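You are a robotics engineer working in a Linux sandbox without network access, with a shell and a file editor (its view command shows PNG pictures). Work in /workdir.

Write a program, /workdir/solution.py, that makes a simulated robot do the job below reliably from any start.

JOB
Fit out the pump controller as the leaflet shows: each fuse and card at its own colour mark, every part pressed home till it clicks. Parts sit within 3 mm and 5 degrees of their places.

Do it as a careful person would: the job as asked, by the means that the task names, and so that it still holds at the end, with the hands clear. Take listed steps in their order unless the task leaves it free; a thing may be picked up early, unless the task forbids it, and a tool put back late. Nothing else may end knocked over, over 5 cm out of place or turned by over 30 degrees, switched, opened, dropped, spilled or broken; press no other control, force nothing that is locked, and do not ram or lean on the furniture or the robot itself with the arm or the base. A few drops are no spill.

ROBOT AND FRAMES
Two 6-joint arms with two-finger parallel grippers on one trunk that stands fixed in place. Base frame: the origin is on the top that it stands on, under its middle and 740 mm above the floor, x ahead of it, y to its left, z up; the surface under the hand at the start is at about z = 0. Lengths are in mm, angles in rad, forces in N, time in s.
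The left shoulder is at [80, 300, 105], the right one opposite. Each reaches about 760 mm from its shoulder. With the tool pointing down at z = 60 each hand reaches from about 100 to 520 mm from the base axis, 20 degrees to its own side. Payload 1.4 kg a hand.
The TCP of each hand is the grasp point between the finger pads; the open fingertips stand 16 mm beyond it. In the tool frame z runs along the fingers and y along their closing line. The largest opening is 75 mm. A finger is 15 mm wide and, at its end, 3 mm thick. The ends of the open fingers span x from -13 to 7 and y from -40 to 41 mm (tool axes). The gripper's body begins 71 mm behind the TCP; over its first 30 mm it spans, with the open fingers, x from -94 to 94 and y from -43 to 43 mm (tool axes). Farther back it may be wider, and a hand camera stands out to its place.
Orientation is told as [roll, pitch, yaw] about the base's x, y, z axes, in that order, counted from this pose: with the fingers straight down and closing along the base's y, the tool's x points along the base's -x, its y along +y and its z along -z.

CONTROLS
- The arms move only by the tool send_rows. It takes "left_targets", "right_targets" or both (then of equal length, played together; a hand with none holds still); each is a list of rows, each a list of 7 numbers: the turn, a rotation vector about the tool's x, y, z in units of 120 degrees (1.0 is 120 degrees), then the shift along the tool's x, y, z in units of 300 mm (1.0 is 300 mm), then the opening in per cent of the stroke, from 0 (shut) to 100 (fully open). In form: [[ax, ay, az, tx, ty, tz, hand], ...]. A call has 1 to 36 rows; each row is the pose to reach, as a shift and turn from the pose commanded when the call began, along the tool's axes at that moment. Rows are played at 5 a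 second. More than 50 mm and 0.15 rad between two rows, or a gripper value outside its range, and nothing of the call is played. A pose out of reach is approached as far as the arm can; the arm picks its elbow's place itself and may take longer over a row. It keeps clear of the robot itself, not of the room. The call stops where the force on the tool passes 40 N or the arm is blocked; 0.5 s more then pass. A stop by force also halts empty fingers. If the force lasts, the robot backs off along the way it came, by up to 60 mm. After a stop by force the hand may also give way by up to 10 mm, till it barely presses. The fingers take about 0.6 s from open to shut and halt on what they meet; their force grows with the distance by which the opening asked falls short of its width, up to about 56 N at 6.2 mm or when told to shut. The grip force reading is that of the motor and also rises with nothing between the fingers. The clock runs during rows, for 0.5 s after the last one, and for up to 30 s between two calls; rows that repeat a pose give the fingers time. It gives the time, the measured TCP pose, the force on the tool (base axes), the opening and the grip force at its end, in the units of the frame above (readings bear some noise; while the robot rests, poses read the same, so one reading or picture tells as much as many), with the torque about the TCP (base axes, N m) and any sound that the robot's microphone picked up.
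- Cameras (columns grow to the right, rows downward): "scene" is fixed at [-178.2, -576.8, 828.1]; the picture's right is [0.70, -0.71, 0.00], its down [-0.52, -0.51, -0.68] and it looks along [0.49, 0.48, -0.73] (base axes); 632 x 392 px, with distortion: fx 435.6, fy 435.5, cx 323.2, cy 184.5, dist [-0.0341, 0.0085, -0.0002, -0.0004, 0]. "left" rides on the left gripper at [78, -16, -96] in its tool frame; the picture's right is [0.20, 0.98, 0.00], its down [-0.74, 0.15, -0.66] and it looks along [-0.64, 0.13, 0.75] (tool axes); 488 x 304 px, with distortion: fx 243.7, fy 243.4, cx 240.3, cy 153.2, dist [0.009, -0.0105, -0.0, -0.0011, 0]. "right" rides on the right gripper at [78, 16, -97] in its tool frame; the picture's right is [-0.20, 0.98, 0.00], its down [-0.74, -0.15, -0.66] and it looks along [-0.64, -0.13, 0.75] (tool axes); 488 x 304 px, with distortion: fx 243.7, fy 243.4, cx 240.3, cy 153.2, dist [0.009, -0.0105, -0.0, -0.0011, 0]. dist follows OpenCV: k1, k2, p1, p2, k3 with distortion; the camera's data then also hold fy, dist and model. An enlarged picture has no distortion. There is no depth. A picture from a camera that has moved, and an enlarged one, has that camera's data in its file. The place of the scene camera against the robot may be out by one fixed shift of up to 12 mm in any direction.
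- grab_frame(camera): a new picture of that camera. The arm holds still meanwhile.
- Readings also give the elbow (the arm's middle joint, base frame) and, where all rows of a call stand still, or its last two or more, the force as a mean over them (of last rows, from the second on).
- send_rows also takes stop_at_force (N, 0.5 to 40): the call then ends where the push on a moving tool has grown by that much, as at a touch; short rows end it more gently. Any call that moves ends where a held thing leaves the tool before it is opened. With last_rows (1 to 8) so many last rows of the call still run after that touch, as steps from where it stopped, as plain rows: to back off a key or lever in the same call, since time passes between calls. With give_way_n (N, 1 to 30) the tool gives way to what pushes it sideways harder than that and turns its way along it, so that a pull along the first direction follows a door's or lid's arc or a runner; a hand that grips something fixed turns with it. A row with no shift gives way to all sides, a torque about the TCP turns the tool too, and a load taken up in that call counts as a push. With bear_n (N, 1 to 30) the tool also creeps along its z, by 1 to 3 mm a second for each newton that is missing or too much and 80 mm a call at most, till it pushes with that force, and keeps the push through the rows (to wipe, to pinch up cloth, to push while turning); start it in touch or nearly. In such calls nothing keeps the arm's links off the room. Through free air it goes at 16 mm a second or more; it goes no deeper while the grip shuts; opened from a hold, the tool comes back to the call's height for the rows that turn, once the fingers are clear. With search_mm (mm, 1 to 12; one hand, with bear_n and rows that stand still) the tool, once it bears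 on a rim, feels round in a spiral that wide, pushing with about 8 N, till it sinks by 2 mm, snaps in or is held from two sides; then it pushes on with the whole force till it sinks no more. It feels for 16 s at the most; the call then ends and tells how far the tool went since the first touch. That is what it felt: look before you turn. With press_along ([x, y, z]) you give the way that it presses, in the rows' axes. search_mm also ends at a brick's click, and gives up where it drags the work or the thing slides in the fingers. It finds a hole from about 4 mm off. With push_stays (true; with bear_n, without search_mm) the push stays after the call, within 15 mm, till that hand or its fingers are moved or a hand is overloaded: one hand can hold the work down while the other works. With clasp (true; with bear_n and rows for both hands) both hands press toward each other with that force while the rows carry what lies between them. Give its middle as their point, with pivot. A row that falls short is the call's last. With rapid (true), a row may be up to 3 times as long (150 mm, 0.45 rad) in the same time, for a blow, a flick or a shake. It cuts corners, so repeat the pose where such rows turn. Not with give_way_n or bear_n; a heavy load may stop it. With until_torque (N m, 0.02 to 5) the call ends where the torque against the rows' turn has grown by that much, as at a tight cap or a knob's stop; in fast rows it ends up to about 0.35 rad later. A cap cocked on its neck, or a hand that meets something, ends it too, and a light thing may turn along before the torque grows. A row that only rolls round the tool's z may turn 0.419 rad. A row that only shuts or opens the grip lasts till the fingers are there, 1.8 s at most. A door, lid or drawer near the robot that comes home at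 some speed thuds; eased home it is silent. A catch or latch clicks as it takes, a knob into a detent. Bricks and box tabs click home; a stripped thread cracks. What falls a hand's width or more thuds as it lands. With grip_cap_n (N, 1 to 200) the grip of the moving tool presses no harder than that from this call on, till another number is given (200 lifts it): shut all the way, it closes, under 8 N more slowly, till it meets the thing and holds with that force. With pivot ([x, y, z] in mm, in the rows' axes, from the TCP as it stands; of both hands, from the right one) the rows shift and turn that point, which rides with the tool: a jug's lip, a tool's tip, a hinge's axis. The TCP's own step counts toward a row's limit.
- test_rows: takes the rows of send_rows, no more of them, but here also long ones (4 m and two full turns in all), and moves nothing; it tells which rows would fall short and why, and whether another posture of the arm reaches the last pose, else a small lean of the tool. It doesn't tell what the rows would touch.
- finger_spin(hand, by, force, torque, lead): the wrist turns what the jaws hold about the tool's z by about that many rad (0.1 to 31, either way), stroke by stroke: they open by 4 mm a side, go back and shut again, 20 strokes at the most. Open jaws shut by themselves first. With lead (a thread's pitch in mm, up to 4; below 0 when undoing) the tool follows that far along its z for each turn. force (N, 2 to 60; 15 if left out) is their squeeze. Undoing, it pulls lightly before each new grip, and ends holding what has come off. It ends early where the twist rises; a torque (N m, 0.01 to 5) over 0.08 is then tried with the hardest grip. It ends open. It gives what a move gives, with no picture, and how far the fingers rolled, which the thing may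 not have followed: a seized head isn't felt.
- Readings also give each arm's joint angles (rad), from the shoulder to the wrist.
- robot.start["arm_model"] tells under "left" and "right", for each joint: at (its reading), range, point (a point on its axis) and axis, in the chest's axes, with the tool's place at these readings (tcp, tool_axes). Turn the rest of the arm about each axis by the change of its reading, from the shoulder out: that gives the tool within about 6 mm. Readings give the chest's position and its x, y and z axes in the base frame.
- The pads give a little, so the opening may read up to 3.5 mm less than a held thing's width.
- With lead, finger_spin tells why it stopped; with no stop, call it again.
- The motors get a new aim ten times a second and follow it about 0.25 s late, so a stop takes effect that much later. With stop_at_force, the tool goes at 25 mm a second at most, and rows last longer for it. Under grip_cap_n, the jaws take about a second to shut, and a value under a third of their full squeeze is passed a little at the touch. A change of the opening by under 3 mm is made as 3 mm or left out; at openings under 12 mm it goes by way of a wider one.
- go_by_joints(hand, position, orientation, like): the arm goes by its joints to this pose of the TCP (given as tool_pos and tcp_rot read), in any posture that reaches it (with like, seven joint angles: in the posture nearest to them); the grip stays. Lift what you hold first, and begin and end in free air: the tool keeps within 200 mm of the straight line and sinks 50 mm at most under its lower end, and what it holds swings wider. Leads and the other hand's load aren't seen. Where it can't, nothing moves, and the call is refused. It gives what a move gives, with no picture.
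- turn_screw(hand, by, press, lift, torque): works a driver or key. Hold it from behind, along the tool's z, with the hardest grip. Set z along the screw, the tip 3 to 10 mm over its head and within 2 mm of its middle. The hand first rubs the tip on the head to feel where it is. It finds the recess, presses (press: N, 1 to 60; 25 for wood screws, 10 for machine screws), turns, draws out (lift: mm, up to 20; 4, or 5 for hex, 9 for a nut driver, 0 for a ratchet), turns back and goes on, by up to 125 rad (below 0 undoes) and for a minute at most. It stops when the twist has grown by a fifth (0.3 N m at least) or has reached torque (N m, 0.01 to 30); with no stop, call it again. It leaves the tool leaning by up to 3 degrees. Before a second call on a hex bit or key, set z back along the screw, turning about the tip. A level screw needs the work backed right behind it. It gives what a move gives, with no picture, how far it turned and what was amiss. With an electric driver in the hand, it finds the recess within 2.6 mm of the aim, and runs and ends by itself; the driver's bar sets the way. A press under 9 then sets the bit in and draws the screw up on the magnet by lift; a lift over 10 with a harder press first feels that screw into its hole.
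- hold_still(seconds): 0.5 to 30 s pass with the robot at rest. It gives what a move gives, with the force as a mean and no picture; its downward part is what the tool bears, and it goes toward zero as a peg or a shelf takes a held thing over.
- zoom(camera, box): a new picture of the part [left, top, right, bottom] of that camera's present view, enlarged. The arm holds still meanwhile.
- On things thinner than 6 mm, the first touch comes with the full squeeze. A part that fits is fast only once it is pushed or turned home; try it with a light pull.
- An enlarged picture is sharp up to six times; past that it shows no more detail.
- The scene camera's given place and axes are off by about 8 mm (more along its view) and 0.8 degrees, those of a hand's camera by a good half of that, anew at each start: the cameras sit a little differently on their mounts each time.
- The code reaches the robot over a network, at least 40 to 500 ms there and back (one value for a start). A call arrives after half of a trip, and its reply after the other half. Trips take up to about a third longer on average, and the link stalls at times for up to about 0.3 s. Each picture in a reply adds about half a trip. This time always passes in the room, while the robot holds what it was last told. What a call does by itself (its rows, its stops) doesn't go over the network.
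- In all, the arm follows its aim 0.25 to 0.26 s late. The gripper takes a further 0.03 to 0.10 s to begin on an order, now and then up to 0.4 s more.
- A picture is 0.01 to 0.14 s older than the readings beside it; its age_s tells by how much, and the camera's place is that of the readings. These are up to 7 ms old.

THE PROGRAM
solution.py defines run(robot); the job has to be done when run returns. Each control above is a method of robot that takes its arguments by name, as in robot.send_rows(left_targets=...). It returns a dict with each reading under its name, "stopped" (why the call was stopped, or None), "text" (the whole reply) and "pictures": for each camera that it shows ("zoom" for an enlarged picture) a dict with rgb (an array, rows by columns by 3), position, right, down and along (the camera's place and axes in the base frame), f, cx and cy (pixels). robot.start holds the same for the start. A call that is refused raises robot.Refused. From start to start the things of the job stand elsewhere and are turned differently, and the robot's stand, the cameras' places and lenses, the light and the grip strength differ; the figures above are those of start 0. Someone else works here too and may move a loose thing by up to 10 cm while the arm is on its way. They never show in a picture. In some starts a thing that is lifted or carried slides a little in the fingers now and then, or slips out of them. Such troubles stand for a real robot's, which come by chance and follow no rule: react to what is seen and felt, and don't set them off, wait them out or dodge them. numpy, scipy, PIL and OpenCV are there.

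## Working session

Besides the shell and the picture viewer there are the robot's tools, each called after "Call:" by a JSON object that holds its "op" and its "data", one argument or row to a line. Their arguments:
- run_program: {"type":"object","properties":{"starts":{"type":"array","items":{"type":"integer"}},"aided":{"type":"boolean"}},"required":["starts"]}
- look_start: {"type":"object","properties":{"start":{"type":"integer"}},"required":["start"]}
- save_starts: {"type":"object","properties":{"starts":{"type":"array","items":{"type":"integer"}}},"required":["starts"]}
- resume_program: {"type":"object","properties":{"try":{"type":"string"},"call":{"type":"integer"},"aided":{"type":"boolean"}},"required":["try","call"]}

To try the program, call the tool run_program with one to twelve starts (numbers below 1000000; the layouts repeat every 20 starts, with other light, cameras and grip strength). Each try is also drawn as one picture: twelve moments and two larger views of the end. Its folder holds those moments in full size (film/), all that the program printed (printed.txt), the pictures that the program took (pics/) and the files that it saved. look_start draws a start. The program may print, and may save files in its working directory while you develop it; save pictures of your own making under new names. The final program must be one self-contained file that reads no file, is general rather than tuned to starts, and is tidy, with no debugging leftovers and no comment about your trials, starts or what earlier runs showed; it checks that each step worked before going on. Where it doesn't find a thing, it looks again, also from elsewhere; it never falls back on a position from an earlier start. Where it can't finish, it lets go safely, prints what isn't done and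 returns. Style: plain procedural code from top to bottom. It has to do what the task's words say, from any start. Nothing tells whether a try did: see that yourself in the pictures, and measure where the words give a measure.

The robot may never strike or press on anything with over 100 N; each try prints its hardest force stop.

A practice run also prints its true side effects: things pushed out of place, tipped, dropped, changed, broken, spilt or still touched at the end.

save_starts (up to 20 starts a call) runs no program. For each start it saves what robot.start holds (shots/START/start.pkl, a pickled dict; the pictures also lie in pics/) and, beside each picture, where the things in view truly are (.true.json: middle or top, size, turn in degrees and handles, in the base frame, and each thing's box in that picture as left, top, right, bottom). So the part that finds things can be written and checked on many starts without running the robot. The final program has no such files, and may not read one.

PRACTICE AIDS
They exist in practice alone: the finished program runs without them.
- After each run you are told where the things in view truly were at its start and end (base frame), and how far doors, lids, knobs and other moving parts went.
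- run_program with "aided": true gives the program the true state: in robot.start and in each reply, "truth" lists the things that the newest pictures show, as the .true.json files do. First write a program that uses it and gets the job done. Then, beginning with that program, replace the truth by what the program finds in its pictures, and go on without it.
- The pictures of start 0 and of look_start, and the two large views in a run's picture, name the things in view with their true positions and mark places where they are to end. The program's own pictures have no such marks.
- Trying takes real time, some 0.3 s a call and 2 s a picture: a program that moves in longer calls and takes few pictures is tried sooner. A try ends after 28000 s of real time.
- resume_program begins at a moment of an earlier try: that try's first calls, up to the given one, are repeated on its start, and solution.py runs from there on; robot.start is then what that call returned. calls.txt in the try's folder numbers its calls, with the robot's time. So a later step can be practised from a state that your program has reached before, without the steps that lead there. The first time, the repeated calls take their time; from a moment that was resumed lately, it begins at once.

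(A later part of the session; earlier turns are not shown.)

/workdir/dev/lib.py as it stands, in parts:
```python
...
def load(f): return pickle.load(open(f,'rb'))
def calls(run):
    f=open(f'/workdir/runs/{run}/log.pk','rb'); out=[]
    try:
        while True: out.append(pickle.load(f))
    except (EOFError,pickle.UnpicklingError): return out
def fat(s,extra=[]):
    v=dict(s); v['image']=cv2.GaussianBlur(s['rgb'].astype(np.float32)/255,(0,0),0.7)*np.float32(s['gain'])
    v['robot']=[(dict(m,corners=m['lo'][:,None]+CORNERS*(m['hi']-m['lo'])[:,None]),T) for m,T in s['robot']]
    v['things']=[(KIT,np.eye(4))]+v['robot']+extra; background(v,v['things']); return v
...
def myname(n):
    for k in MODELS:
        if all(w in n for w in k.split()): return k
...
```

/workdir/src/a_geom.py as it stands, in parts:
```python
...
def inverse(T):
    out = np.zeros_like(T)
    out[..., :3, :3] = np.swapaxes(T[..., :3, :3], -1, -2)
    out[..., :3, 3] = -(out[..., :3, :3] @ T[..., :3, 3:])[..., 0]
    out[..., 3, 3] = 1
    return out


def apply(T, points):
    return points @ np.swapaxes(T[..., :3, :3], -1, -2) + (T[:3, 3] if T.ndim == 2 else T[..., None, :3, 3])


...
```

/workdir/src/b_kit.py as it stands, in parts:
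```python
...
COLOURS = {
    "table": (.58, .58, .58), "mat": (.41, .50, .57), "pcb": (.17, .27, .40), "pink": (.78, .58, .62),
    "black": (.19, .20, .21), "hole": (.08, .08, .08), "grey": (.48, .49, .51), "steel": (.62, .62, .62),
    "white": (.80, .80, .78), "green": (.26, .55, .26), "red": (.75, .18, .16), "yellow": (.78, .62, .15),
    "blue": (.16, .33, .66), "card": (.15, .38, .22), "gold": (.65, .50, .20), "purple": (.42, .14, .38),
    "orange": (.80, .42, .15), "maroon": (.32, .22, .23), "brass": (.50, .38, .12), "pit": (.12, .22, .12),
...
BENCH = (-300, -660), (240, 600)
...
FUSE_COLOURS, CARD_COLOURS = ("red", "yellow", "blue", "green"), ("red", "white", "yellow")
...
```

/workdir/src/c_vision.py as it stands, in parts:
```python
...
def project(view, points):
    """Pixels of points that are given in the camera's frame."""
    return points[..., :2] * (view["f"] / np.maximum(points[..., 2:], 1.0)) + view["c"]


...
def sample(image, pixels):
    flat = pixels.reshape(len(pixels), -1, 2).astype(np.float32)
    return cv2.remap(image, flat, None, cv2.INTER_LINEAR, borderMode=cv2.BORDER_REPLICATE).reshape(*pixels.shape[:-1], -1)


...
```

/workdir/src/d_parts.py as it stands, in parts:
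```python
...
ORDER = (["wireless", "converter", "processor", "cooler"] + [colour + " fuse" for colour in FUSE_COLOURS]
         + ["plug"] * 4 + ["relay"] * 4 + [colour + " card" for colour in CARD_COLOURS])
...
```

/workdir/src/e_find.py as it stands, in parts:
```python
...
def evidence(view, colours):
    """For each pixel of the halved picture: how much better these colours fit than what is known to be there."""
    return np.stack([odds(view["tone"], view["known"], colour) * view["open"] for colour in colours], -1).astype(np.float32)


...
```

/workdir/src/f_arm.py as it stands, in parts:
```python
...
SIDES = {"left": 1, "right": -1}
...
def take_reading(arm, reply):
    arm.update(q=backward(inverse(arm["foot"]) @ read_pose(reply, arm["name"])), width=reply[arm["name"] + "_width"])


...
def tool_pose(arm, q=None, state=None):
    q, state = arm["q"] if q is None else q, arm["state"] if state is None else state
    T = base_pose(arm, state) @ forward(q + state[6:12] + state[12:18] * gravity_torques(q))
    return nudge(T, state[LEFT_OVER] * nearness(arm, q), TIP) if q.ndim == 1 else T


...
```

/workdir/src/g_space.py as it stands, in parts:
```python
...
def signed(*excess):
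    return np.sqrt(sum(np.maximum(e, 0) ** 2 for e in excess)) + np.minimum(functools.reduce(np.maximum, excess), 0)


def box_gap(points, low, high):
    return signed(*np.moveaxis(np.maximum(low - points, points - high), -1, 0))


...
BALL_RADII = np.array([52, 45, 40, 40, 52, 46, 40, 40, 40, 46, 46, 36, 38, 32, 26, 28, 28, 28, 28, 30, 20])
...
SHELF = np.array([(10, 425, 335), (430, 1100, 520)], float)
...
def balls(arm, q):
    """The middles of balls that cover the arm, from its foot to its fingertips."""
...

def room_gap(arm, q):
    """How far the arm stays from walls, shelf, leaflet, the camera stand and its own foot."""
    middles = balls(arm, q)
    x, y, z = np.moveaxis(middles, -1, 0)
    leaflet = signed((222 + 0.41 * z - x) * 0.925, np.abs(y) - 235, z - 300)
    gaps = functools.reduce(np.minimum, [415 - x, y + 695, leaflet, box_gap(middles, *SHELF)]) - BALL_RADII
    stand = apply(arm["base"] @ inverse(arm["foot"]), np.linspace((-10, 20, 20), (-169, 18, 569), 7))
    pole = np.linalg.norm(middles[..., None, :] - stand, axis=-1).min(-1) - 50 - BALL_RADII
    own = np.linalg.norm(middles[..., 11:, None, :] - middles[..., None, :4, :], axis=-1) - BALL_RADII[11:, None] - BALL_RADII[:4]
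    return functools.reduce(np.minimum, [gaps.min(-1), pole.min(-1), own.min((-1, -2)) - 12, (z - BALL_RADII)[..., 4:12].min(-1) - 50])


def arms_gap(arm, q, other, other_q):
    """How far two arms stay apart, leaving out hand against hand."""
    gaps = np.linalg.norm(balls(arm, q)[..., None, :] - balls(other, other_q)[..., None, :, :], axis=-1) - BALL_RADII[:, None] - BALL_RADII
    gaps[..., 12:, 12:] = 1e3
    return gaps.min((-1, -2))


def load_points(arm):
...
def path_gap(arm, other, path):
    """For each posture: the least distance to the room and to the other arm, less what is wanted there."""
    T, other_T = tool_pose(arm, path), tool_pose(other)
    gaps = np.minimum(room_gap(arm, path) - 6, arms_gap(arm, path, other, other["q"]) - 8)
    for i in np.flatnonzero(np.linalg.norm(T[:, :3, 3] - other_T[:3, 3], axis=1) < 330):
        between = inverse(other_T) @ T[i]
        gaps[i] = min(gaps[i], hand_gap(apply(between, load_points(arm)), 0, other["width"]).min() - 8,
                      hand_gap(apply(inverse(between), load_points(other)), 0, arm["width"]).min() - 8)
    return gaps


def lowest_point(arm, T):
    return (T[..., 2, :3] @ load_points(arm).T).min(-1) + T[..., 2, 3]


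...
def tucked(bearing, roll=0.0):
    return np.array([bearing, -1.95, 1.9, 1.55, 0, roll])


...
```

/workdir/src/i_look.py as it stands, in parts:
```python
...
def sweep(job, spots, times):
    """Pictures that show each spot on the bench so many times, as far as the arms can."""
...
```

View /workdir/start0/pics/000_scene.png

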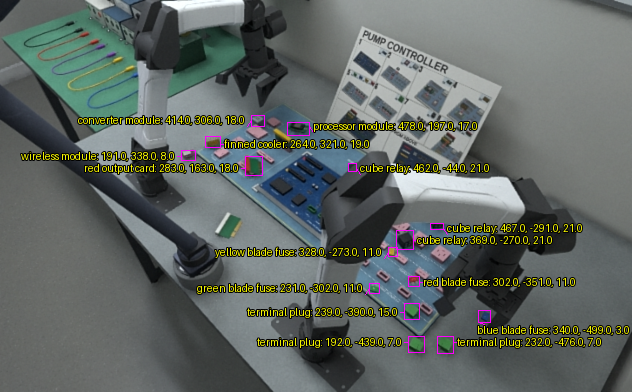

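```bash
cd /workdir; sed -n 118,146p runs/013_start18/notes.txt | cut -c1-200; tail -5 runs/013_start18/notes.txt | cut -c1-200
```

```text
 135  317.6 p23 found relay 2.19 0.48 [ 0.04  0.04 -1.  ]
 135  317.6 p23 grasp right 1.45 25.50 0.96 [ 0.   -2.33 17.12] [-1. -0. -0.] [ 0.  0. -1.]
 137  321.6 p24 fix right True 0.69 622 4.31 [-0.43  0.01 -0.18] [ 0.34 -2.18 -0.84]
 137  321.6 p24 again 2.18 0.48 0.51 1.66
 139  325.3 p24 steal [ 0.06 -0.02  0.25 -0.26 -0.35 -0.94] [ 0.77  0.11 -4.04  2.94 -0.45  5.16]
 140  327.3 p24 steal [-0.34  0.09  0.08  0.26  0.43  0.49] [ 0.41  4.5  -3.67  4.8   2.61  1.86]
 141  329.4 p24 at grasp [ 0.01  0.   -0.    0.02 -0.16 -0.24]
 142  330.7 p24 shut 25.10 50.40
 144  332.8 p25 in hand 0.51 251 [-0.01  1.77 -0.17] [-1.39 -0.12  1.05] 2.60 [0.83 0.81 0.86 0.52 0.31 0.72]
 146  338.1 p26 fix right True 0.67 343 5.43 [ 0.2  -0.07  0.19] [-0.94  2.11  0.65]
 147  338.1 p27 in hand 0.49 232 [ 0.06 -0.14  0.14] [-0.09 -0.03 -0.  ] 1.55 [0.78 0.77 0.86 0.46 0.29 0.68]
 149  341.3 p27 steal [ 0.56  1.08  0.58  9.8  -3.09 -6.98] [-17.36  -9.16 -11.15  20.7   21.55  -7.26]
 149  341.3 p27 hover rot [-1.07 -0.54 -0.67] pos [  2.61 -10.48  21.62]
 150  342.2 p27 touch rot [-1.08 -0.6  -0.61] pos [ 2.83 -9.88 21.32] [1.1, -5.4, -1.3] 25.10 None None 
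 151  354.9 p27 WIGGLE relay 2 rot [-1.08 -0.77 -0.5 ] pos [ 3.5  -9.48 21.53] [1.0, -4.1, -1.1] 25.10 None None 
 152  355.8 p27 sunk rot [-1.08 -0.77 -0.5 ] pos [ 3.6  -9.48 21.53] [1.1, -4.5, -0.2] 25.10 None None 
 153  357.0 p27 reset rot [-1.08 -0.77 -0.5 ] pos [ 3.6  -9.48 21.53] [0.8, -5.5, -1.1] 25.10 None None 
 156  360.9 p27 steal [  0.96   0.81   0.78   7.26  -4.19 -13.71] [-13.75 -13.4  -33.2   38.38  20.54   0.12]
 156  360.9 p27 hover rot [-0.8  -0.94 -0.73] pos [ 4.72 -7.48 28.43]
 157  361.9 p27 touch rot [-0.8  -0.94 -0.73] pos [ 4.72 -7.48 28.43] [2.1, -5.5, -2.5] 25.10 None None 
 158  362.8 p27 WIGGLE relay 3 rot [-0.8  -0.94 -0.73] pos [ 4.72 -7.38 28.42] [2.3, -5.1, -1.4] 25.10 None None 
 159  363.7 p27 sunk rot [-0.8  -0.94 -0.73] pos [ 4.72 -7.38 28.42] [2.4, -5.9, -2.0] 25.10 None None 
 160  364.8 p27 reset rot [-0.8  -0.94 -0.73] pos [ 4.62 -7.38 28.42] [1.2, -5.9, -1.8] 25.10 None None 
 163  369.0 p27 steal [  1.13  -0.25   0.26   0.86  -4.52 -14.98] [ -6.43 -15.3  -39.1   34.62   5.21  -1.29]
 163  369.0 p27 hover rot [ 0.25 -1.12  0.13] pos [ 3.73 -0.56 29.87]
 164  369.9 p27 touch rot [ 0.26 -1.01  0.13] pos [ 3.48 -0.66 29.66] [4.9, -5.1, -0.4] 25.10 None None 
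 165  370.7 p27 WIGGLE relay 0 rot [ 0.37 -1.01  0.13] pos [ 2.97 -0.52 28.67] [3.9, -4.6, 0.1] 25.10 None None 
 166  371.6 p27 sunk rot [ 0.37 -1.01  0.13] pos [ 2.97 -0.42 28.67] [4.2, -5.2, -0.3] 25.10 None None 
 167  372.7 p27 reset rot [ 0.37 -1.01  0.13] pos [ 3.07 -0.42 28.57] [4.1, -5.2, -0.5] 25.10 None None 
 236  471.0 p31 reset rot [ 0.41 -0.51  0.41] pos [ 1.47  1.51 32.1 ] [2.4, -5.8, 0.7] 25.10 None None 
 237  472.6 p31 open rot [ 0.64 -0.51  0.3 ] pos [ 0.78  1.7  30.92] [2.9, -6.5, 0.0] 31.00 None None 
 239  474.5 p32 fix right True 0.65 398 2.65 [ 0.15 -0.    0.08] [-0.27  1.06  0.29]
 239  474.5 p32 RESULT relay 0.43 [ 2.42 -2.59  0.47] [-0.5   2.23  4.69]
 239  474.5 p32 cpu 15.47 wall 1190.03 MB 352.54
```

View /workdir/runs/013_start18/film/10_422s.png

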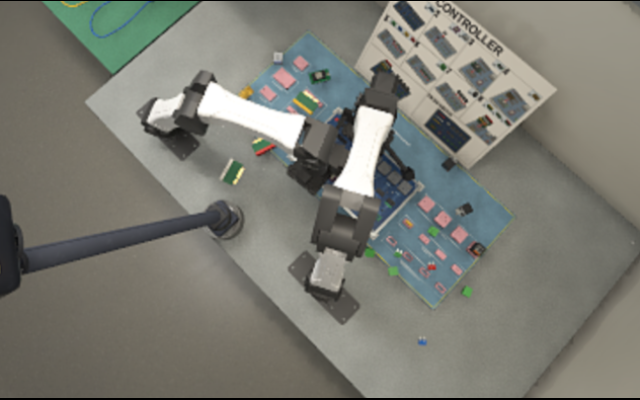

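```bash
cd /workdir/dev; cat > t.py <<'E'
from lib import *
for run in ('013_start18','013_start5','013_start7','013_start4'):
    arms=load(f'../runs/{run}/arms.pk'); C=calls(run)
    print(run)
    for a in arms.values():
        a.setdefault('opening',0)
        o=[b for b in arms.values() if b is not a][0]
        print(a['name'],a['q'], [round(float(room_gap(a,tucked(b*SIDES[a['name']]))),1) for b in (.3,0,-.3,.7)], [path_gap(a,o,tucked(b*SIDES[a['name']])[None]) for b in (.3,0,-.3,.7)])
        q=tucked(.3*SIDES[a['name']]); m=balls(a,q)
        own = np.linalg.norm(m[..., 11:, None, :] - m[..., None, :4, :], axis=-1) - BALL_RADII[11:, None] - BALL_RADII[:4]
        print(own.min(), (box_gap(m,*SHELF)-BALL_RADII).min(), tool_pose(a,q)[:3,3], lowest_point(a,tool_pose(a,q)))
E
python t.py; grep -n -B3 -A3 -E "no way|Refused|None" ../runs/013_start{5,7,4}/notes.txt | grep -v -E "touch|WIGGLE|sunk|reset|STOPPED|steal|hover" | cut -c1-200 | head -50
```

```text
013_start18
left [-1.4  -1.58  1.56  1.25 -0.5   1.46] [-3.0, -3.0, -3.0, -3.0] [array([-8.99]), array([-8.99]), array([-8.99]), array([-8.99])]
9.013677503321944 48.73224390528344 [-128.76  497.18  125.04] 108.5569266667497
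right [ 0.07 -1.62  1.39  1.69  0.14 -0.87] [-2.1, -2.1, -2.1, -2.1] [array([-8.05]), array([-8.05]), array([-8.05]), array([-8.05])]
9.945603764999476 590.1982348515188 [-129.69 -194.23  120.75] 104.18362988295225
013_start5
left [-0.95 -1.38  1.18  1.46  0.02 -1.29] [-1.4, -1.4, -1.4, -1.4] [array([-7.39]), array([-7.39]), array([-7.39]), array([-7.39])]
10.613211735670234 72.27501210354139 [-127.27  348.98  122.11] 105.45445555559027
right [ 0.08 -1.63  1.79  1.04 -0.72  0.75] [-4.8, -4.8, -4.8, -4.8] [array([-10.81]), array([-10.81]), array([-10.81]), array([-10.81])]
7.187101499743733 726.8463115701129 [-132.37 -340.88  120.37] 104.00467758098674
013_start7
left [-0.2  -1.16  1.1   1.7   0.69 -0.18] [-3.0, -3.0, -3.0, -3.0] [array([-9.03]), array([-9.03]), array([-9.03]), array([-9.03])]
8.97191736852696 52.11130209418182 [-125.78  394.26  121.64] 105.06490833043799
right [ 1.06 -2.15  2.04  1.2   0.49 -1.89] [-8.0, -8.0, -8.0, -8.0] [array([-14.]), array([-14.]), array([-14.]), array([-14.])]
4.002923922826881 682.0394516995065 [-130.   -294.15  121.67] 105.48221087816688
013_start4
left [-0.71 -1.23  1.29  0.78  0.6  -1.79] [-3.7, -3.7, -3.7, -3.7] [array([-9.71]), array([-9.71]), array([-9.71]), array([-9.71])]
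8.291810745382634 44.992649211109 [-121.86  591.06  122.21] 105.88334748130268
right [ 1.4  -1.92  1.91  1.57  0.78 -1.8 ] [-2.4, -2.4, -2.4, -2.4] [array([-8.41]), array([-8.41]), array([-8.41]), array([-8.41])]
9.592631012312395 494.569032185453 [-129.51  -96.58  119.83] 103.16543954153215
../runs/013_start5/notes.txt-21-  39   69.4 p17 in hand 0.43 258 [ 0.06 -4.59  0.56] [-0.05 -0.1  -0.41] 1.20 [1.02 1.39 0.8  0.48 0.28 0.75]
../runs/013_start5/notes.txt-50-  69  147.7 p18 fix left True 0.71 540 2.02 [ 0.    0.04 -0.1 ] [-0.77 -0.84 -0.24]
../runs/013_start5/notes.txt-51-  70  147.7 p19 in hand 0.45 257 [ 0.34 -0.2   0.09] [ 0.09 -0.08 -0.19] 1.45 [0.99 1.28 0.79 0.51 0.28 0.72]
../runs/013_start5/notes.txt:67:  84  191.4 p19 stuck rot [ 1.59 -1.73 -0.87] pos [-0.18  0.97  2.  ] [-4.3, 2.6, -7.2] 31.00 None None 
../runs/013_start5/notes.txt-82- 101  227.4 p20 fix left True 0.65 538 1.34 [-0.01 -0.1  -0.03] [0.66 0.22 0.59]
../runs/013_start5/notes.txt-83- 102  227.4 p21 in hand 0.45 258 [ 0.27 -0.02  0.12] [ 0.08 -0.09 -0.17] 1.50 [0.99 1.27 0.79 0.51 0.28 0.72]
../runs/013_start5/notes.txt:98: 116  270.9 p21 stuck rot [ 0.93  2.25 -0.31] pos [-0.65  0.17  2.21] [0.3, 0.0, -3.5] 31.00 None None 
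../runs/013_start5/notes.txt:99: 117  272.0 p21 stuck rot [ 0.76  1.97 -0.29] pos [-0.42  0.61  2.98] [2.7, -0.4, -5.2] 31.00 None None 
../runs/013_start5/notes.txt:100: 118  273.2 p21 stuck rot [ 0.76  1.91 -0.29] pos [-0.5   0.61  3.09] [2.3, -1.9, -4.2] 31.00 None None 
../runs/013_start5/notes.txt:115: 132  306.5 p21 open rot [-1.18 -1.85 -0.12] pos [1.66 0.44 5.53] [0.8, -0.8, 0.7] 37.90 None None 
../runs/013_start5/notes.txt-116- 134  308.3 p22 fix left True 0.66 547 2.00 [0.02 0.01 0.03] [-0.09  0.25 -0.4 ]
../runs/013_start5/notes.txt-117- 134  308.3 p22 RESULT converter 0.68 [ -5.85 -17.16  -0.92] [-1.38  0.72  6.08]
../runs/013_start5/notes.txt-118- 136  311.5 p23 fix right True 0.60 557 12.14 [-0.41 -0.03 -0.24] [-1.82 -2.02  0.29]
--
../runs/013_start5/notes.txt-129- 148  334.4 p27 in hand 0.52 264 [-0.01  0.01  0.14] [ 0.01 -0.01 -0.  ] 1.35 [0.81 0.68 0.81 0.41 0.29 0.59]
../runs/013_start5/notes.txt-130- 149  336.0 p27 Traceback (most recent call last):
../runs/013_start5/notes.txt-131-  File "solution.py", line 1626, in run
../runs/013_start5/notes.txt:132:    try: try_part(job, name[0], np.array(c) - (330, ym, 0), None)
../runs/013_start5/notes.txt-133-         ~~~~~~~~^^^^^^^^^^^^^^^^^^^^^^^^^^^^^^^^^^^^^^^^^^^^^^^^
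../runs/013_start5/notes.txt-134-  File "solution.py", line 1595, in try_part
../runs/013_start5/notes.txt-136-    ~~~~~~~~^^^^^^^^^^^^^^^^^^^^^^^^^^^^^^^^^^^^^^^^^^^^^^^^^^^^^^^^^^^^^^^^^^^^^^^^^^^^^^^^^^^^^^^^^^^^
../runs/013_start5/notes.txt:138:    send(job, arm, inverse(forward(arm["q"])) @ forward(goal - run * np.array(SHARES)[:, None]))
../runs/013_start5/notes.txt-139-    ~~~~^^^^^^^^^^^^^^^^^^^^^^^^^^^^^^^^^^^^^^^^^^^^^^^^^^^^^^^^^^^^^^^^^^^^^^^^^^^^^^^^^^^^^^^^
../runs/013_start5/notes.txt-140-  File "solution.py", line 1069, in send
../runs/013_start5/notes.txt-141-    reply = job["robot"].send_rows(**{arm["name"] + "_targets": rows.tolist()}, **options)
--
../runs/013_start5/notes.txt-145-    return self._answer()
../runs/013_start5/notes.txt-146-           ~~~~~~~~~~~~^^
../runs/013_start5/notes.txt:148:    raise Refused(got["refused"])
../runs/013_start5/notes.txt:149:Refused: row 1 steps farther than a row can; nothing moved
../runs/013_start5/notes.txt-150-
../runs/013_start5/notes.txt-151- 149  336.0 p27 cpu 12.92 wall 814.50 MB 358.24
--
../runs/013_start7/notes.txt-20-  38   66.8 p17 in hand 0.58 14 [ 0.02 -2.34 -0.03] [-0.08 -0.07 -0.02] 2.08 [1.18 2.77 1.18 0.65 0.41 0.89]
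../runs/013_start7/notes.txt-49-  68  146.6 p18 fix right True 0.64 760 1.07 [-0.06  0.06 -0.02] [ 0.15 -0.73 -0.06]
../runs/013_start7/notes.txt-50-  69  146.6 p19 in hand 0.55 13 [ 0.01 -0.29 -0.01] [-0.05 -0.03 -0.04] 2.45 [1.18 2.95 1.18 0.65 0.41 0.87]
../runs/013_start7/notes.txt-79-  99  226.9 p20 fix right True 0.70 753 0.90 [ 0.   -0.04  0.02] [0.04 0.2  0.22]
../runs/013_start7/notes.txt-80- 100  226.9 p21 in hand 0.52 14 [-0.01 -0.21  0.  ] [-0.03  0.   -0.02] 1.81 [1.17 3.01 1.18 0.65 0.4  0.87]
../runs/013_start7/notes.txt:109: 128  304.9 p21 open rot [ 1.34 -3.42  0.55] pos [ 3.38 -3.69  7.02] [-0.5, 0.2, 0.2] 11.20 None None 
../runs/013_start7/notes.txt-110- 130  306.7 p22 fix right True 0.69 550 1.90 [-0.02 -0.04 -0.09] [ 0.73 -0.38  0.26]
../runs/013_start7/notes.txt-111- 130  306.7 p22 RESULT yellow fuse 0.37 [ 0.31 -0.07 -0.42] [-9.05 -5.5  -0.26]
../runs/013_start7/notes.txt-112- 132  309.4 p23 fix left True 0.60 726 6.09 [ 0.25 -0.03  0.24] [1.76 0.65 0.75]
--
../runs/013_start7/notes.txt-123- 144  329.1 p27 in hand 0.27 96 [-0.16 -0.35  0.13] [ 0.02  0.1  -0.14] 2.21 [0.98 1.68 0.93 0.82 0.48 0.88]
../runs/013_start7/notes.txt-124- 145  330.9 p27 Traceback (most recent call last):
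../runs/013_start7/notes.txt-125-  File "solution.py", line 1626, in run
../runs/013_start7/notes.txt:126:    try: try_part(job, name[0], np.array(c) - (330, ym, 0), None)
../runs/013_start7/notes.txt-127-         ~~~~~~~~^^^^^^^^^^^^^^^^^^^^^^^^^^^^^^^^^^^^^^^^^^^^^^^^
../runs/013_start7/notes.txt-128-  File "solution.py", line 1595, in try_part
```

```bash
cd /workdir/dev; cat > t.py <<'E'
from lib import *
run='013_start18'
arms=load(f'../runs/{run}/arms.pk'); C=calls(run)
for i in (145,148,149,150,156,163,182,213):
    n,k,r=C[i]
    if n!='send_rows': continue
    for a in arms.values(): take_reading(a,r)
    L,R=arms['left'],arms['right']
    g=np.linalg.norm(balls(R,R['q'])[:,None]-balls(L,L['q'])[None],axis=-1)-BALL_RADII[:,None]-BALL_RADII
    print(i,n,[x for x in k if 'targets' not in x],g.min().round(1),np.unravel_index(g.argmin(),g.shape),r['stopped'],'|',r['text'][:260].replace('\n',' / '))
    print([ (x,r[x]) for x in r if not x.startswith(('left','right','chest','text','pict','truth','stopped'))])
E
python t.py
```

```text
145 send_rows [] -28.0 (np.int64(12), np.int64(13)) None | time_s: 338.1 / left_tool_pos: [278.6, -105.7, 94.8] / left_tcp_rot: [0.014, -0.063, -3.096] / left_contact_force: [-0.6, 3.1, 1.0] / left_torque: [-0.34, -0.12, 0.31] / left_width: 30.7 / left_gripper_force: 0.1 / left_joint angles: [1.141, 0.73, 0.0, 0.939, 1.484, 1.508, 
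[('time_s', 338.1)]
148 send_rows [] -28.0 (np.int64(12), np.int64(13)) None | time_s: 340.0 / left_tool_pos: [278.6, -105.7, 94.8] / left_tcp_rot: [0.014, -0.063, -3.096] / left_contact_force: [-1.0, 3.1, 0.2] / left_torque: [-0.41, -0.22, 0.3] / left_width: 30.7 / left_gripper_force: 0.0 / left_joint angles: [1.141, 0.73, 0.0, 0.939, 1.484, 1.508, -
[('time_s', 340.0)]
149 send_rows [] -28.8 (np.int64(12), np.int64(13)) None | time_s: 341.3 / left_tool_pos: [278.5, -102.5, 94.8] / left_tcp_rot: [0.003, -0.063, -3.088] / left_contact_force: [-2.0, 3.4, 1.1] / left_torque: [-0.48, -0.23, 0.41] / left_width: 30.7 / left_gripper_force: 0.1 / left_joint angles: [1.141, 0.73, 0.0, 0.939, 1.492, 1.511, 
[('time_s', 341.3)]
150 send_rows ['bear_n', 'press_along'] -28.2 (np.int64(12), np.int64(13)) None | time_s: 342.2 / left_tool_pos: [278.2, -101.9, 95.0] / left_tcp_rot: [0.002, -0.063, -3.084] / left_contact_force: [-1.6, 2.8, 1.1] / left_torque: [-0.38, -0.24, 0.36] / left_width: 30.7 / left_gripper_force: 0.0 / left_joint angles: [1.141, 0.73, 0.0, 0.939, 1.494, 1.511, 
[('time_s', 342.2)]
156 send_rows [] -30.2 (np.int64(12), np.int64(13)) None | time_s: 360.9 / left_tool_pos: [281.7, -99.7, 97.5] / left_tcp_rot: [-0.007, -0.044, -3.077] / left_contact_force: [-0.1, 2.8, 1.8] / left_torque: [-0.51, -0.47, 0.42] / left_width: 30.7 / left_gripper_force: 0.1 / left_joint angles: [1.141, 0.73, 0.0, 0.932, 1.501, 1.532, 
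[('time_s', 360.9)]
163 send_rows [] -31.8 (np.int64(12), np.int64(13)) None | time_s: 369.0 / left_tool_pos: [277.1, -96.3, 98.6] / left_tcp_rot: [-0.014, -0.066, -3.062] / left_contact_force: [-2.0, 3.7, 1.2] / left_torque: [-0.65, -0.41, 0.51] / left_width: 30.7 / left_gripper_force: 0.1 / left_joint angles: [1.14, 0.724, 0.0, 0.932, 1.52, 1.513, -
[('time_s', 369.0)]
182 send_rows ['bear_n', 'search_mm', 'press_along'] -32.2 (np.int64(12), np.int64(13)) None | time_s: 400.2 / left_tool_pos: [275.6, -94.4, 99.6] / left_tcp_rot: [-0.016, -0.078, -3.054] / left_contact_force: [-2.6, 5.2, 3.2] / left_mean force: [-2.25, 5.43, 1.82] / left_torque: [-0.62, -0.33, 0.56] / left_width: 30.7 / left_gripper_force: 0.0 / left_joint angles: [1.
[('time_s', 400.2)]
213 send_rows ['bear_n', 'search_mm', 'press_along'] -31.9 (np.int64(12), np.int64(13)) None | time_s: 445.7 / left_tool_pos: [275.4, -93.5, 99.0] / left_tcp_rot: [-0.021, -0.075, -3.055] / left_contact_force: [-2.4, 4.6, 0.4] / left_mean force: [-2.57, 5.39, 1.5] / left_torque: [-0.55, -0.35, 0.59] / left_width: 30.7 / left_gripper_force: 0.0 / left_joint angles: [1.1
[('time_s', 445.7)]
```

```bash
cd /workdir; python - <<'E'
import re
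p='src/g_space.py'; s=open(p).read()
old=s[s.index('def room_gap'):s.index('def arms_gap')]
new='''def room_gap(arm, q):
    """How far the arm stays from the walls, the shelf, the leaflet, the camera's stand and the bench."""
    middles = balls(arm, q)
    x, y, z = np.moveaxis(middles, -1, 0)
    leaflet = signed((222 + 0.41 * z - x) * 0.925, np.abs(y) - 235, z - 300)
    gaps = functools.reduce(np.minimum, [415 - x, y + 695, leaflet, box_gap(middles, *SHELF)]) - BALL_RADII
    stand = apply(arm["base"] @ inverse(arm["foot"]), np.linspace((-10, 20, 20), (-169, 18, 569), 7))
    pole = np.linalg.norm(middles[..., None, :] - stand, axis=-1).min(-1) - 50 - BALL_RADII
    return functools.reduce(np.minimum, [gaps.min(-1), pole.min(-1), (z - BALL_RADII)[..., 4:12].min(-1) - 50])


def own_gap(arm, q):
    """How far the hand stays from its own arm's foot and upper arm."""
    middles = balls(arm, q)
    gaps = np.linalg.norm(middles[..., 11:, None, :] - middles[..., None, :4, :], axis=-1) - BALL_RADII[11:, None] - BALL_RADII[:4]
    return gaps.min((-1, -2))


'''
s=s.replace(old,new)
s=s.replace('gaps = np.minimum(room_gap(arm, path) - 6, arms_gap(arm, path, other, other["q"]) - 8)','gaps = np.minimum(np.minimum(room_gap(arm, path), own_gap(arm, path)) - 6, arms_gap(arm, path, other, other["q"]) - 8)')
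open(p,'w').write(s)
E
cd dev; cat > t.py <<'E'
from lib import *
arms=load('../runs/013_start7/arms.pk'); a=arms['left']; a['opening']=75; a['width']=75
for q in ([.3,-1.95,1.9,1.55,0,0],[.3,-1.85,1.7,1.6,0,0],[.3,-1.9,1.8,1.45,0,0],[.3,-1.95,1.85,1.35,0,0],[.3,-1.8,1.7,1.5,0,0]):
  for roll in (0,1.5,2):
    q=np.array(q); q[5]=roll; print(q,own_gap(a,q).round(),room_gap(a,q).round(),tool_pose(a,q)[:3,3],lowest_point(a,tool_pose(a,q)).round())
S=load('../runs/010_start2/sweep.pk'); print(type(S),len(S)); print([type(x) for x in S][:3])
Cl=load('../runs/010_start2/close.pk'); print(type(Cl),len(Cl),[type(x) for x in Cl[0]])
E
python t.py; cat x2.py | tail -32 | cut -c1-220; cat x1.py | cut -c1-220
```

```text
[ 0.3  -1.95  1.9   1.55  0.    0.  ] 9.0 52.0 [-125.78  394.26  121.64] 104.0
[ 0.3  -1.95  1.9   1.55  0.    1.5 ] 94.0 52.0 [-99.8  448.18 124.17] 105.0
[ 0.3  -1.95  1.9   1.55  0.    2.  ] 87.0 52.0 [-78.3  450.78 126.1 ] 107.0
[ 0.3  -1.85  1.7   1.6   0.    0.  ] 40.0 18.0 [-93.11 404.34 154.54] 137.0
[ 0.3  -1.85  1.7   1.6   0.    1.5 ] 135.0 18.0 [-67.29 458.21 159.07] 138.0
[ 0.3  -1.85  1.7   1.6   0.    2.  ] 127.0 18.0 [-45.9  460.78 162.03] 141.0
[ 0.3  -1.9   1.8   1.45  0.    0.  ] 37.0 24.0 [-80.51 408.29 138.09] 120.0
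[ 0.3  -1.9   1.8   1.45  0.    1.5 ] 136.0 24.0 [-55.29 461.97 146.6 ] 122.0
[ 0.3  -1.9   1.8   1.45  0.    2.  ] 128.0 24.0 [-34.28 464.41 151.64] 127.0
[ 0.3  -1.95  1.85  1.35  0.    0.  ] 42.0 30.0 [-69.41 411.74 135.89] 118.0
[ 0.3  -1.95  1.85  1.35  0.    1.5 ] 139.0 30.0 [-45.17 465.11 148.3 ] 120.0
[ 0.3  -1.95  1.85  1.35  0.    2.  ] 131.0 30.0 [-24.73 467.37 155.37] 128.0
[ 0.3 -1.8  1.7  1.5  0.   0. ] 49.0 2.0 [-67.83 412.21 145.17] 127.0
[ 0.3 -1.8  1.7  1.5  0.   1.5] 153.0 2.0 [-42.26 466.   151.69] 129.0
[ 0.3 -1.8  1.7  1.5  0.   2. ] 144.0 2.0 [-21.04 468.51 155.69] 133.0
<class 'list'> 30
[<class 'dict'>, <class 'dict'>, <class 'dict'>]
<class 'list'> 28 [<class 'str'>, <class 'numpy.ndarray'>, <class 'dict'>]
    def rows(steps, **k):
        return send(job, arm, steps, **k)
    down = arm["in_hand"][:3, :3] @ -EZ
    if mode == "plain":
        for n in range(7):
            r = rows([shift(down * (2 + n * 1.5) * s) for s in (.33, .66, 1, 1)]); where("push", r)
    if mode == "bear":
        for f in (5, 12, 20, 30):
            r = rows([np.eye(4)] * 12, bear_n=f, press_along=down.tolist()); where("bear %d" % f, r)
    if mode == "search":
        r = rows([np.eye(4)] * 5, bear_n=25, search_mm=3, press_along=down.tolist()); where("search", r)
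    photograph(job, arm, seat[:3, 3], 90, part); where("seen"); in_hand_fit(job, arm, 1.0); where("seen")
    part["T"] = part_pose(job, part)
    r = send(job, arm, [np.eye(4)] * 4, g["width"] + 6); where("open", r); arm["part"] = None
    glide(job, arm, shift(0, 0, 35) @ tool_pose(arm))
    view = photograph(job, arm, seat[:3, 3], span + 20, part)
    fit = refine([view], model, part["T"], False); d = departure(seat, fit["T"], np.zeros(3)); part["T"] = fit["T"]
    note("RESULT", name, mode, off, fit["support"], d[:3] / DEG, d[3:]); _LOG["hand"].append((name, slim(view), fit["T"])); keep("hand", _LOG["hand"])


def run(robot):
    job = new_job(robot)
    calibrate(job)
    ym = np.mean([300 * SIDES[a["name"]] - base_pose(a, a["state"])[1, 3] for a in job["arms"].values()]); ym = round(ym / 50) * 50
    h = int(robot.start["pictures"]["scene"]["rgb"].sum()) % 3; note("cwd", os.getcwd(), "ymat", ym)
    done = set()
    for (n, c), t in sorted(_LOG["truth"].items(), key=lambda k: "cooler" in k[0][0]):
        name = [k for k in MODELS if all(w in n for w in k.split())]
        if name and t["tilt"] < 10 and name[0] not in done:
            done.add(name[0])
            try: try_part(job, name[0], np.array(c) - (330, ym, 0), 0, (0, 0, 0), ("bear", "search", "plain")[(h + len(done)) % 3])
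            except Exception: note(traceback.format_exc())
def run(robot):
    job = new_job(robot)
    calibrate(job)
    views = sweep(job, bench_spots(), 2)
    keep("sweep", [slim(v) for v in views]); del views
    keep("arms", job["arms"])
    stand = job["arms"]["left"]["base"] @ inverse(job["arms"]["left"]["foot"])
    ym = np.mean([300 * SIDES[a["name"]] - base_pose(a, a["state"])[1, 3] for a in job["arms"].values()]); ym = round(ym / 50) * 50
    note("ymat", ym)
    out = []; count = {}
    for (n, c), t in sorted(_LOG["truth"].items(), key=lambda k: -k[0][1][1]):
        kind = [k for k in ("converter", "wireless", "processor", "cooler", "fuse", "plug", "relay", "card") if k in n][0]
        count[kind] = count.get(kind, 0) + 1
        if kind == "fuse" or count[kind] > 2: continue
        P = np.array(c) - (330, ym, 0); taken = []
        for k in range(4 if kind not in ("plug", "relay") else 3):
            v = close_look(job, P, np.linalg.norm(t["size"]) * 1.2 + 25, taken)
            if v is not None: out.append((n, P, slim(v)))
    keep("close", out); keep("arms2", job["arms"])
    arm = job["arms"]["right"]; park(job, other_arm(job, arm))
    T = pose(DOWN, (0, -150, 100))
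    travel(job, arm, posture(arm, T))
    for k in range(8):
        T = T @ shift(job["chance"].normal(0, 1.0 if k % 2 else 8, 3)); glide(job, arm, T)
        for i in range(5):
            note("settle", k, i, departure(T, tool_pose(arm), TIP) / ([DEG] * 3 + [1] * 3), (arm["q"] - posture(arm, T)) * 1e3)
            send(job, arm, [inverse(forward(arm["q"])) @ forward(posture(arm, T)) if k < 6 else np.eye(4)] * (2 if k < 4 else 5))
```

```bash
cd /workdir; sed -i 's/return np.array(\[bearing, -1.95, 1.9, 1.55, 0, roll\])/return np.array([bearing, -2.0, 1.85, 1.38, 0, roll])/' src/g_space.py
cd dev; cat > truths.py <<'E'
from lib import *
import json,collections
out={}
for d in sorted(glob.glob('../runs/0*_start*')):
    n=int(d.split('start')[-1])%20; run=d.split('/')[-1]
    if not run.startswith('010'): continue
    seen={}
    C=calls(run)
    for c in C[1:60]:
        for t in c[2].get('truth',[]):
            nm=myname(t['name'])
            if nm and not any(k[0]==nm and np.linalg.norm(np.subtract(k[1],t['centre']))<6 for k in seen): seen[nm,tuple(t['centre'])]=t
    for c in C[60:]:
        for t in c[2].get('truth',[]):
            nm=myname(t['name'])
            if nm and not any(k[0]==nm and np.linalg.norm(np.subtract(k[1],t['centre']))<8 for k in seen): seen[nm,tuple(t['centre'])]=t
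    ym={2:150,4:-250,8:-50,12:-50}[n]
    out[n]=[(k[0],np.array(k[1])-(330,ym,0),t['tilt'],t['size']) for k,t in seen.items()]
    print(n,len(seen)); 
    for r in sorted(out[n],key=lambda r:ORDER.index(r[0])): print('   ',*r)
pickle.dump(out,open('truth4.pk','wb'))
E
python truths.py | cut -c1-100 | head -44
```

```text
12 17
    wireless [-26. 382.  16.] 0 [25.0, 34.0, 16.0]
    converter [162. 375.  18.] 0 [32.0, 25.0, 20.0]
    processor [ 37. 377.  18.] 3 [56.0, 34.0, 18.0]
    cooler [-127.  404.   11.] 90 [38.0, 22.0, 21.0]
    red fuse [  19. -286.   11.] 90 [19.0, 5.0, 19.0]
    yellow fuse [  -5. -192.   20.] 0 [19.0, 5.0, 19.0]
    blue fuse [ -71. -409.    3.] 90 [19.0, 5.0, 19.0]
    green fuse [  17. -237.   11.] 90 [19.0, 5.0, 19.0]
    plug [-137. -111.    8.] 50 [20.0, 14.0, 23.0]
    plug [-143. -334.    7.] 90 [20.0, 14.0, 23.0]
    plug [  51. -413.    7.] 90 [20.0, 14.0, 23.0]
    plug [   8. -443.    7.] 90 [20.0, 14.0, 23.0]
    relay [ 126. -194.   21.] 90 [26.0, 26.0, 37.0]
    relay [ 106. -263.   21.] 90 [26.0, 26.0, 37.0]
    relay [ 173. -263.   21.] 90 [26.0, 26.0, 37.0]
    relay [  65. -358.   29.] 0 [26.0, 26.0, 37.0]
    red card [-22. 201.  22.] 76 [64.0, 12.0, 44.0]
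2 16
    wireless [-110.  365.   16.] 0 [25.0, 34.0, 16.0]
    converter [185. 251.  18.] 0 [32.0, 25.0, 20.0]
    processor [112. 298.  20.] 0 [56.0, 34.0, 18.0]
    cooler [-217.  308.   11.] 0 [38.0, 22.0, 21.0]
    red fuse [ -27. -300.   11.] 90 [19.0, 5.0, 19.0]
    yellow fuse [  25. -214.   11.] 90 [19.0, 5.0, 19.0]
    blue fuse [  14. -350.   11.] 90 [19.0, 5.0, 19.0]
    green fuse [  22. -256.   11.] 90 [19.0, 5.0, 19.0]
    plug [-158. -210.    7.] 90 [20.0, 14.0, 23.0]
    plug [  47. -412.    7.] 90 [20.0, 14.0, 23.0]
    plug [-148. -344.    7.] 90 [20.0, 14.0, 23.0]
    plug [ -91. -233.   15.] 90 [20.0, 14.0, 23.0]
    relay [161. -13.  21.] 90 [26.0, 26.0, 37.0]
    relay [ 114. -225.   21.] 90 [26.0, 26.0, 37.0]
    relay [ 112. -295.   21.] 90 [26.0, 26.0, 37.0]
    relay [ 159. -281.   21.] 90 [26.0, 26.0, 37.0]
4 16
    wireless [-36. 304.  16.] 0 [25.0, 34.0, 16.0]
    converter [ 39. 365.  18.] 0 [32.0, 25.0, 20.0]
    processor [137. 249.  17.] 0 [56.0, 34.0, 18.0]
    cooler [-196.  334.   11.] 0 [38.0, 22.0, 21.0]
    red fuse [ -22. -335.   11.] 90 [19.0, 5.0, 19.0]
    yellow fuse [  11. -218.   11.] 90 [19.0, 5.0, 19.0]
    blue fuse [  22. -362.   11.] 90 [19.0, 5.0, 19.0]
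    green fuse [ -46. -253.   11.] 90 [19.0, 5.0, 19.0]
```

```bash
cd /workdir; cat > src/k_survey.py <<'E'
# ---------------------------------------------------------------- finding where the parts lie

MAP_CELL = 3.0
MAP_POINTS = np.stack(np.meshgrid(*map(np.arange, *BENCH, [MAP_CELL] * 2), [13.0], indexing="ij"), -1)[:, :, 0]
TELLING = {"wireless": ["purple"], "converter": ["white"], "processor": ["card"], "cooler": ["brass"],
           "plug": ["green"], "relay": ["black"], "card": ["card"]}


def sharpness(view, points):
    """Pixels per mm at points on the bench; 0 where the view does not show them."""
    local = apply(inverse(view["camera"]), points)
    distance = np.linalg.norm(local, axis=-1)
    shown = cv2.remap(view["open"], np.float32(project(view, local) / 2 - 0.25).reshape(len(points), -1, 2), None, cv2.INTER_NEAREST)
    return shown.reshape(distance.shape) * (local[..., 2] > 40) * view["f"] / distance * (view["camera"][2, 3] / distance)


def colour_maps(views):
    """Maps of the bench: for each colour, how well it fits what the known things do not explain."""
    colours = sorted({"white", "black", *FUSE_COLOURS, *sum(TELLING.values(), [])})
    total, weight = 0, 0.1
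    for view in views:
        worth = np.minimum(sharpness(view, MAP_POINTS), 1.5)[..., None] ** 3
        votes = np.maximum(evidence(view, [list(COLOURS).index(colour) for colour in colours]), 0)
        pixels = project(view, apply(inverse(view["camera"]), MAP_POINTS)) / 2 - 0.25
        total, weight = total + worth * np.dstack([sample(layer, pixels) for layer in cv2.split(votes)]), weight + worth
    return dict(zip(colours, np.moveaxis(total / weight, -1, 0)))
E
cd dev; cat > t.py <<'E'
from lib import *
n=int(sys.argv[1])
V=[fat(s) for s in load(f'../runs/010_start{n}/sweep.pk')]
t=time.time(); M=colour_maps(V); print(time.time()-t,list(M))
tr=load('truth4.pk')[n]
ims=[]
for k,m in M.items():
    im=cv2.cvtColor(np.uint8(np.clip(m/2.5,0,1)*255)[::-1,::-1].copy(),cv2.COLOR_GRAY2RGB)
    for nm,P,_,_ in tr:
        i,j=(P[:2]-BENCH[0])/3; 
        if k in TELLING.get(nm.split()[-1],[nm.split()[0]]): cv2.circle(im,(int(m.shape[1]-1-j),int(m.shape[0]-1-i)),9,(255,0,0))
    cv2.putText(im,k,(2,12),0,.5,(0,255,255)); ims.append(im)
while len(ims)%3: ims.append(ims[0]*0)
cv2.imwrite('o.png',np.vstack([np.hstack(ims[i:i+3]) for i in range(0,len(ims),3)])[...,::-1])
E
python t.py 12
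```

```text
0.5210580825805664 ['black', 'blue', 'brass', 'card', 'green', 'purple', 'red', 'white', 'yellow']
```

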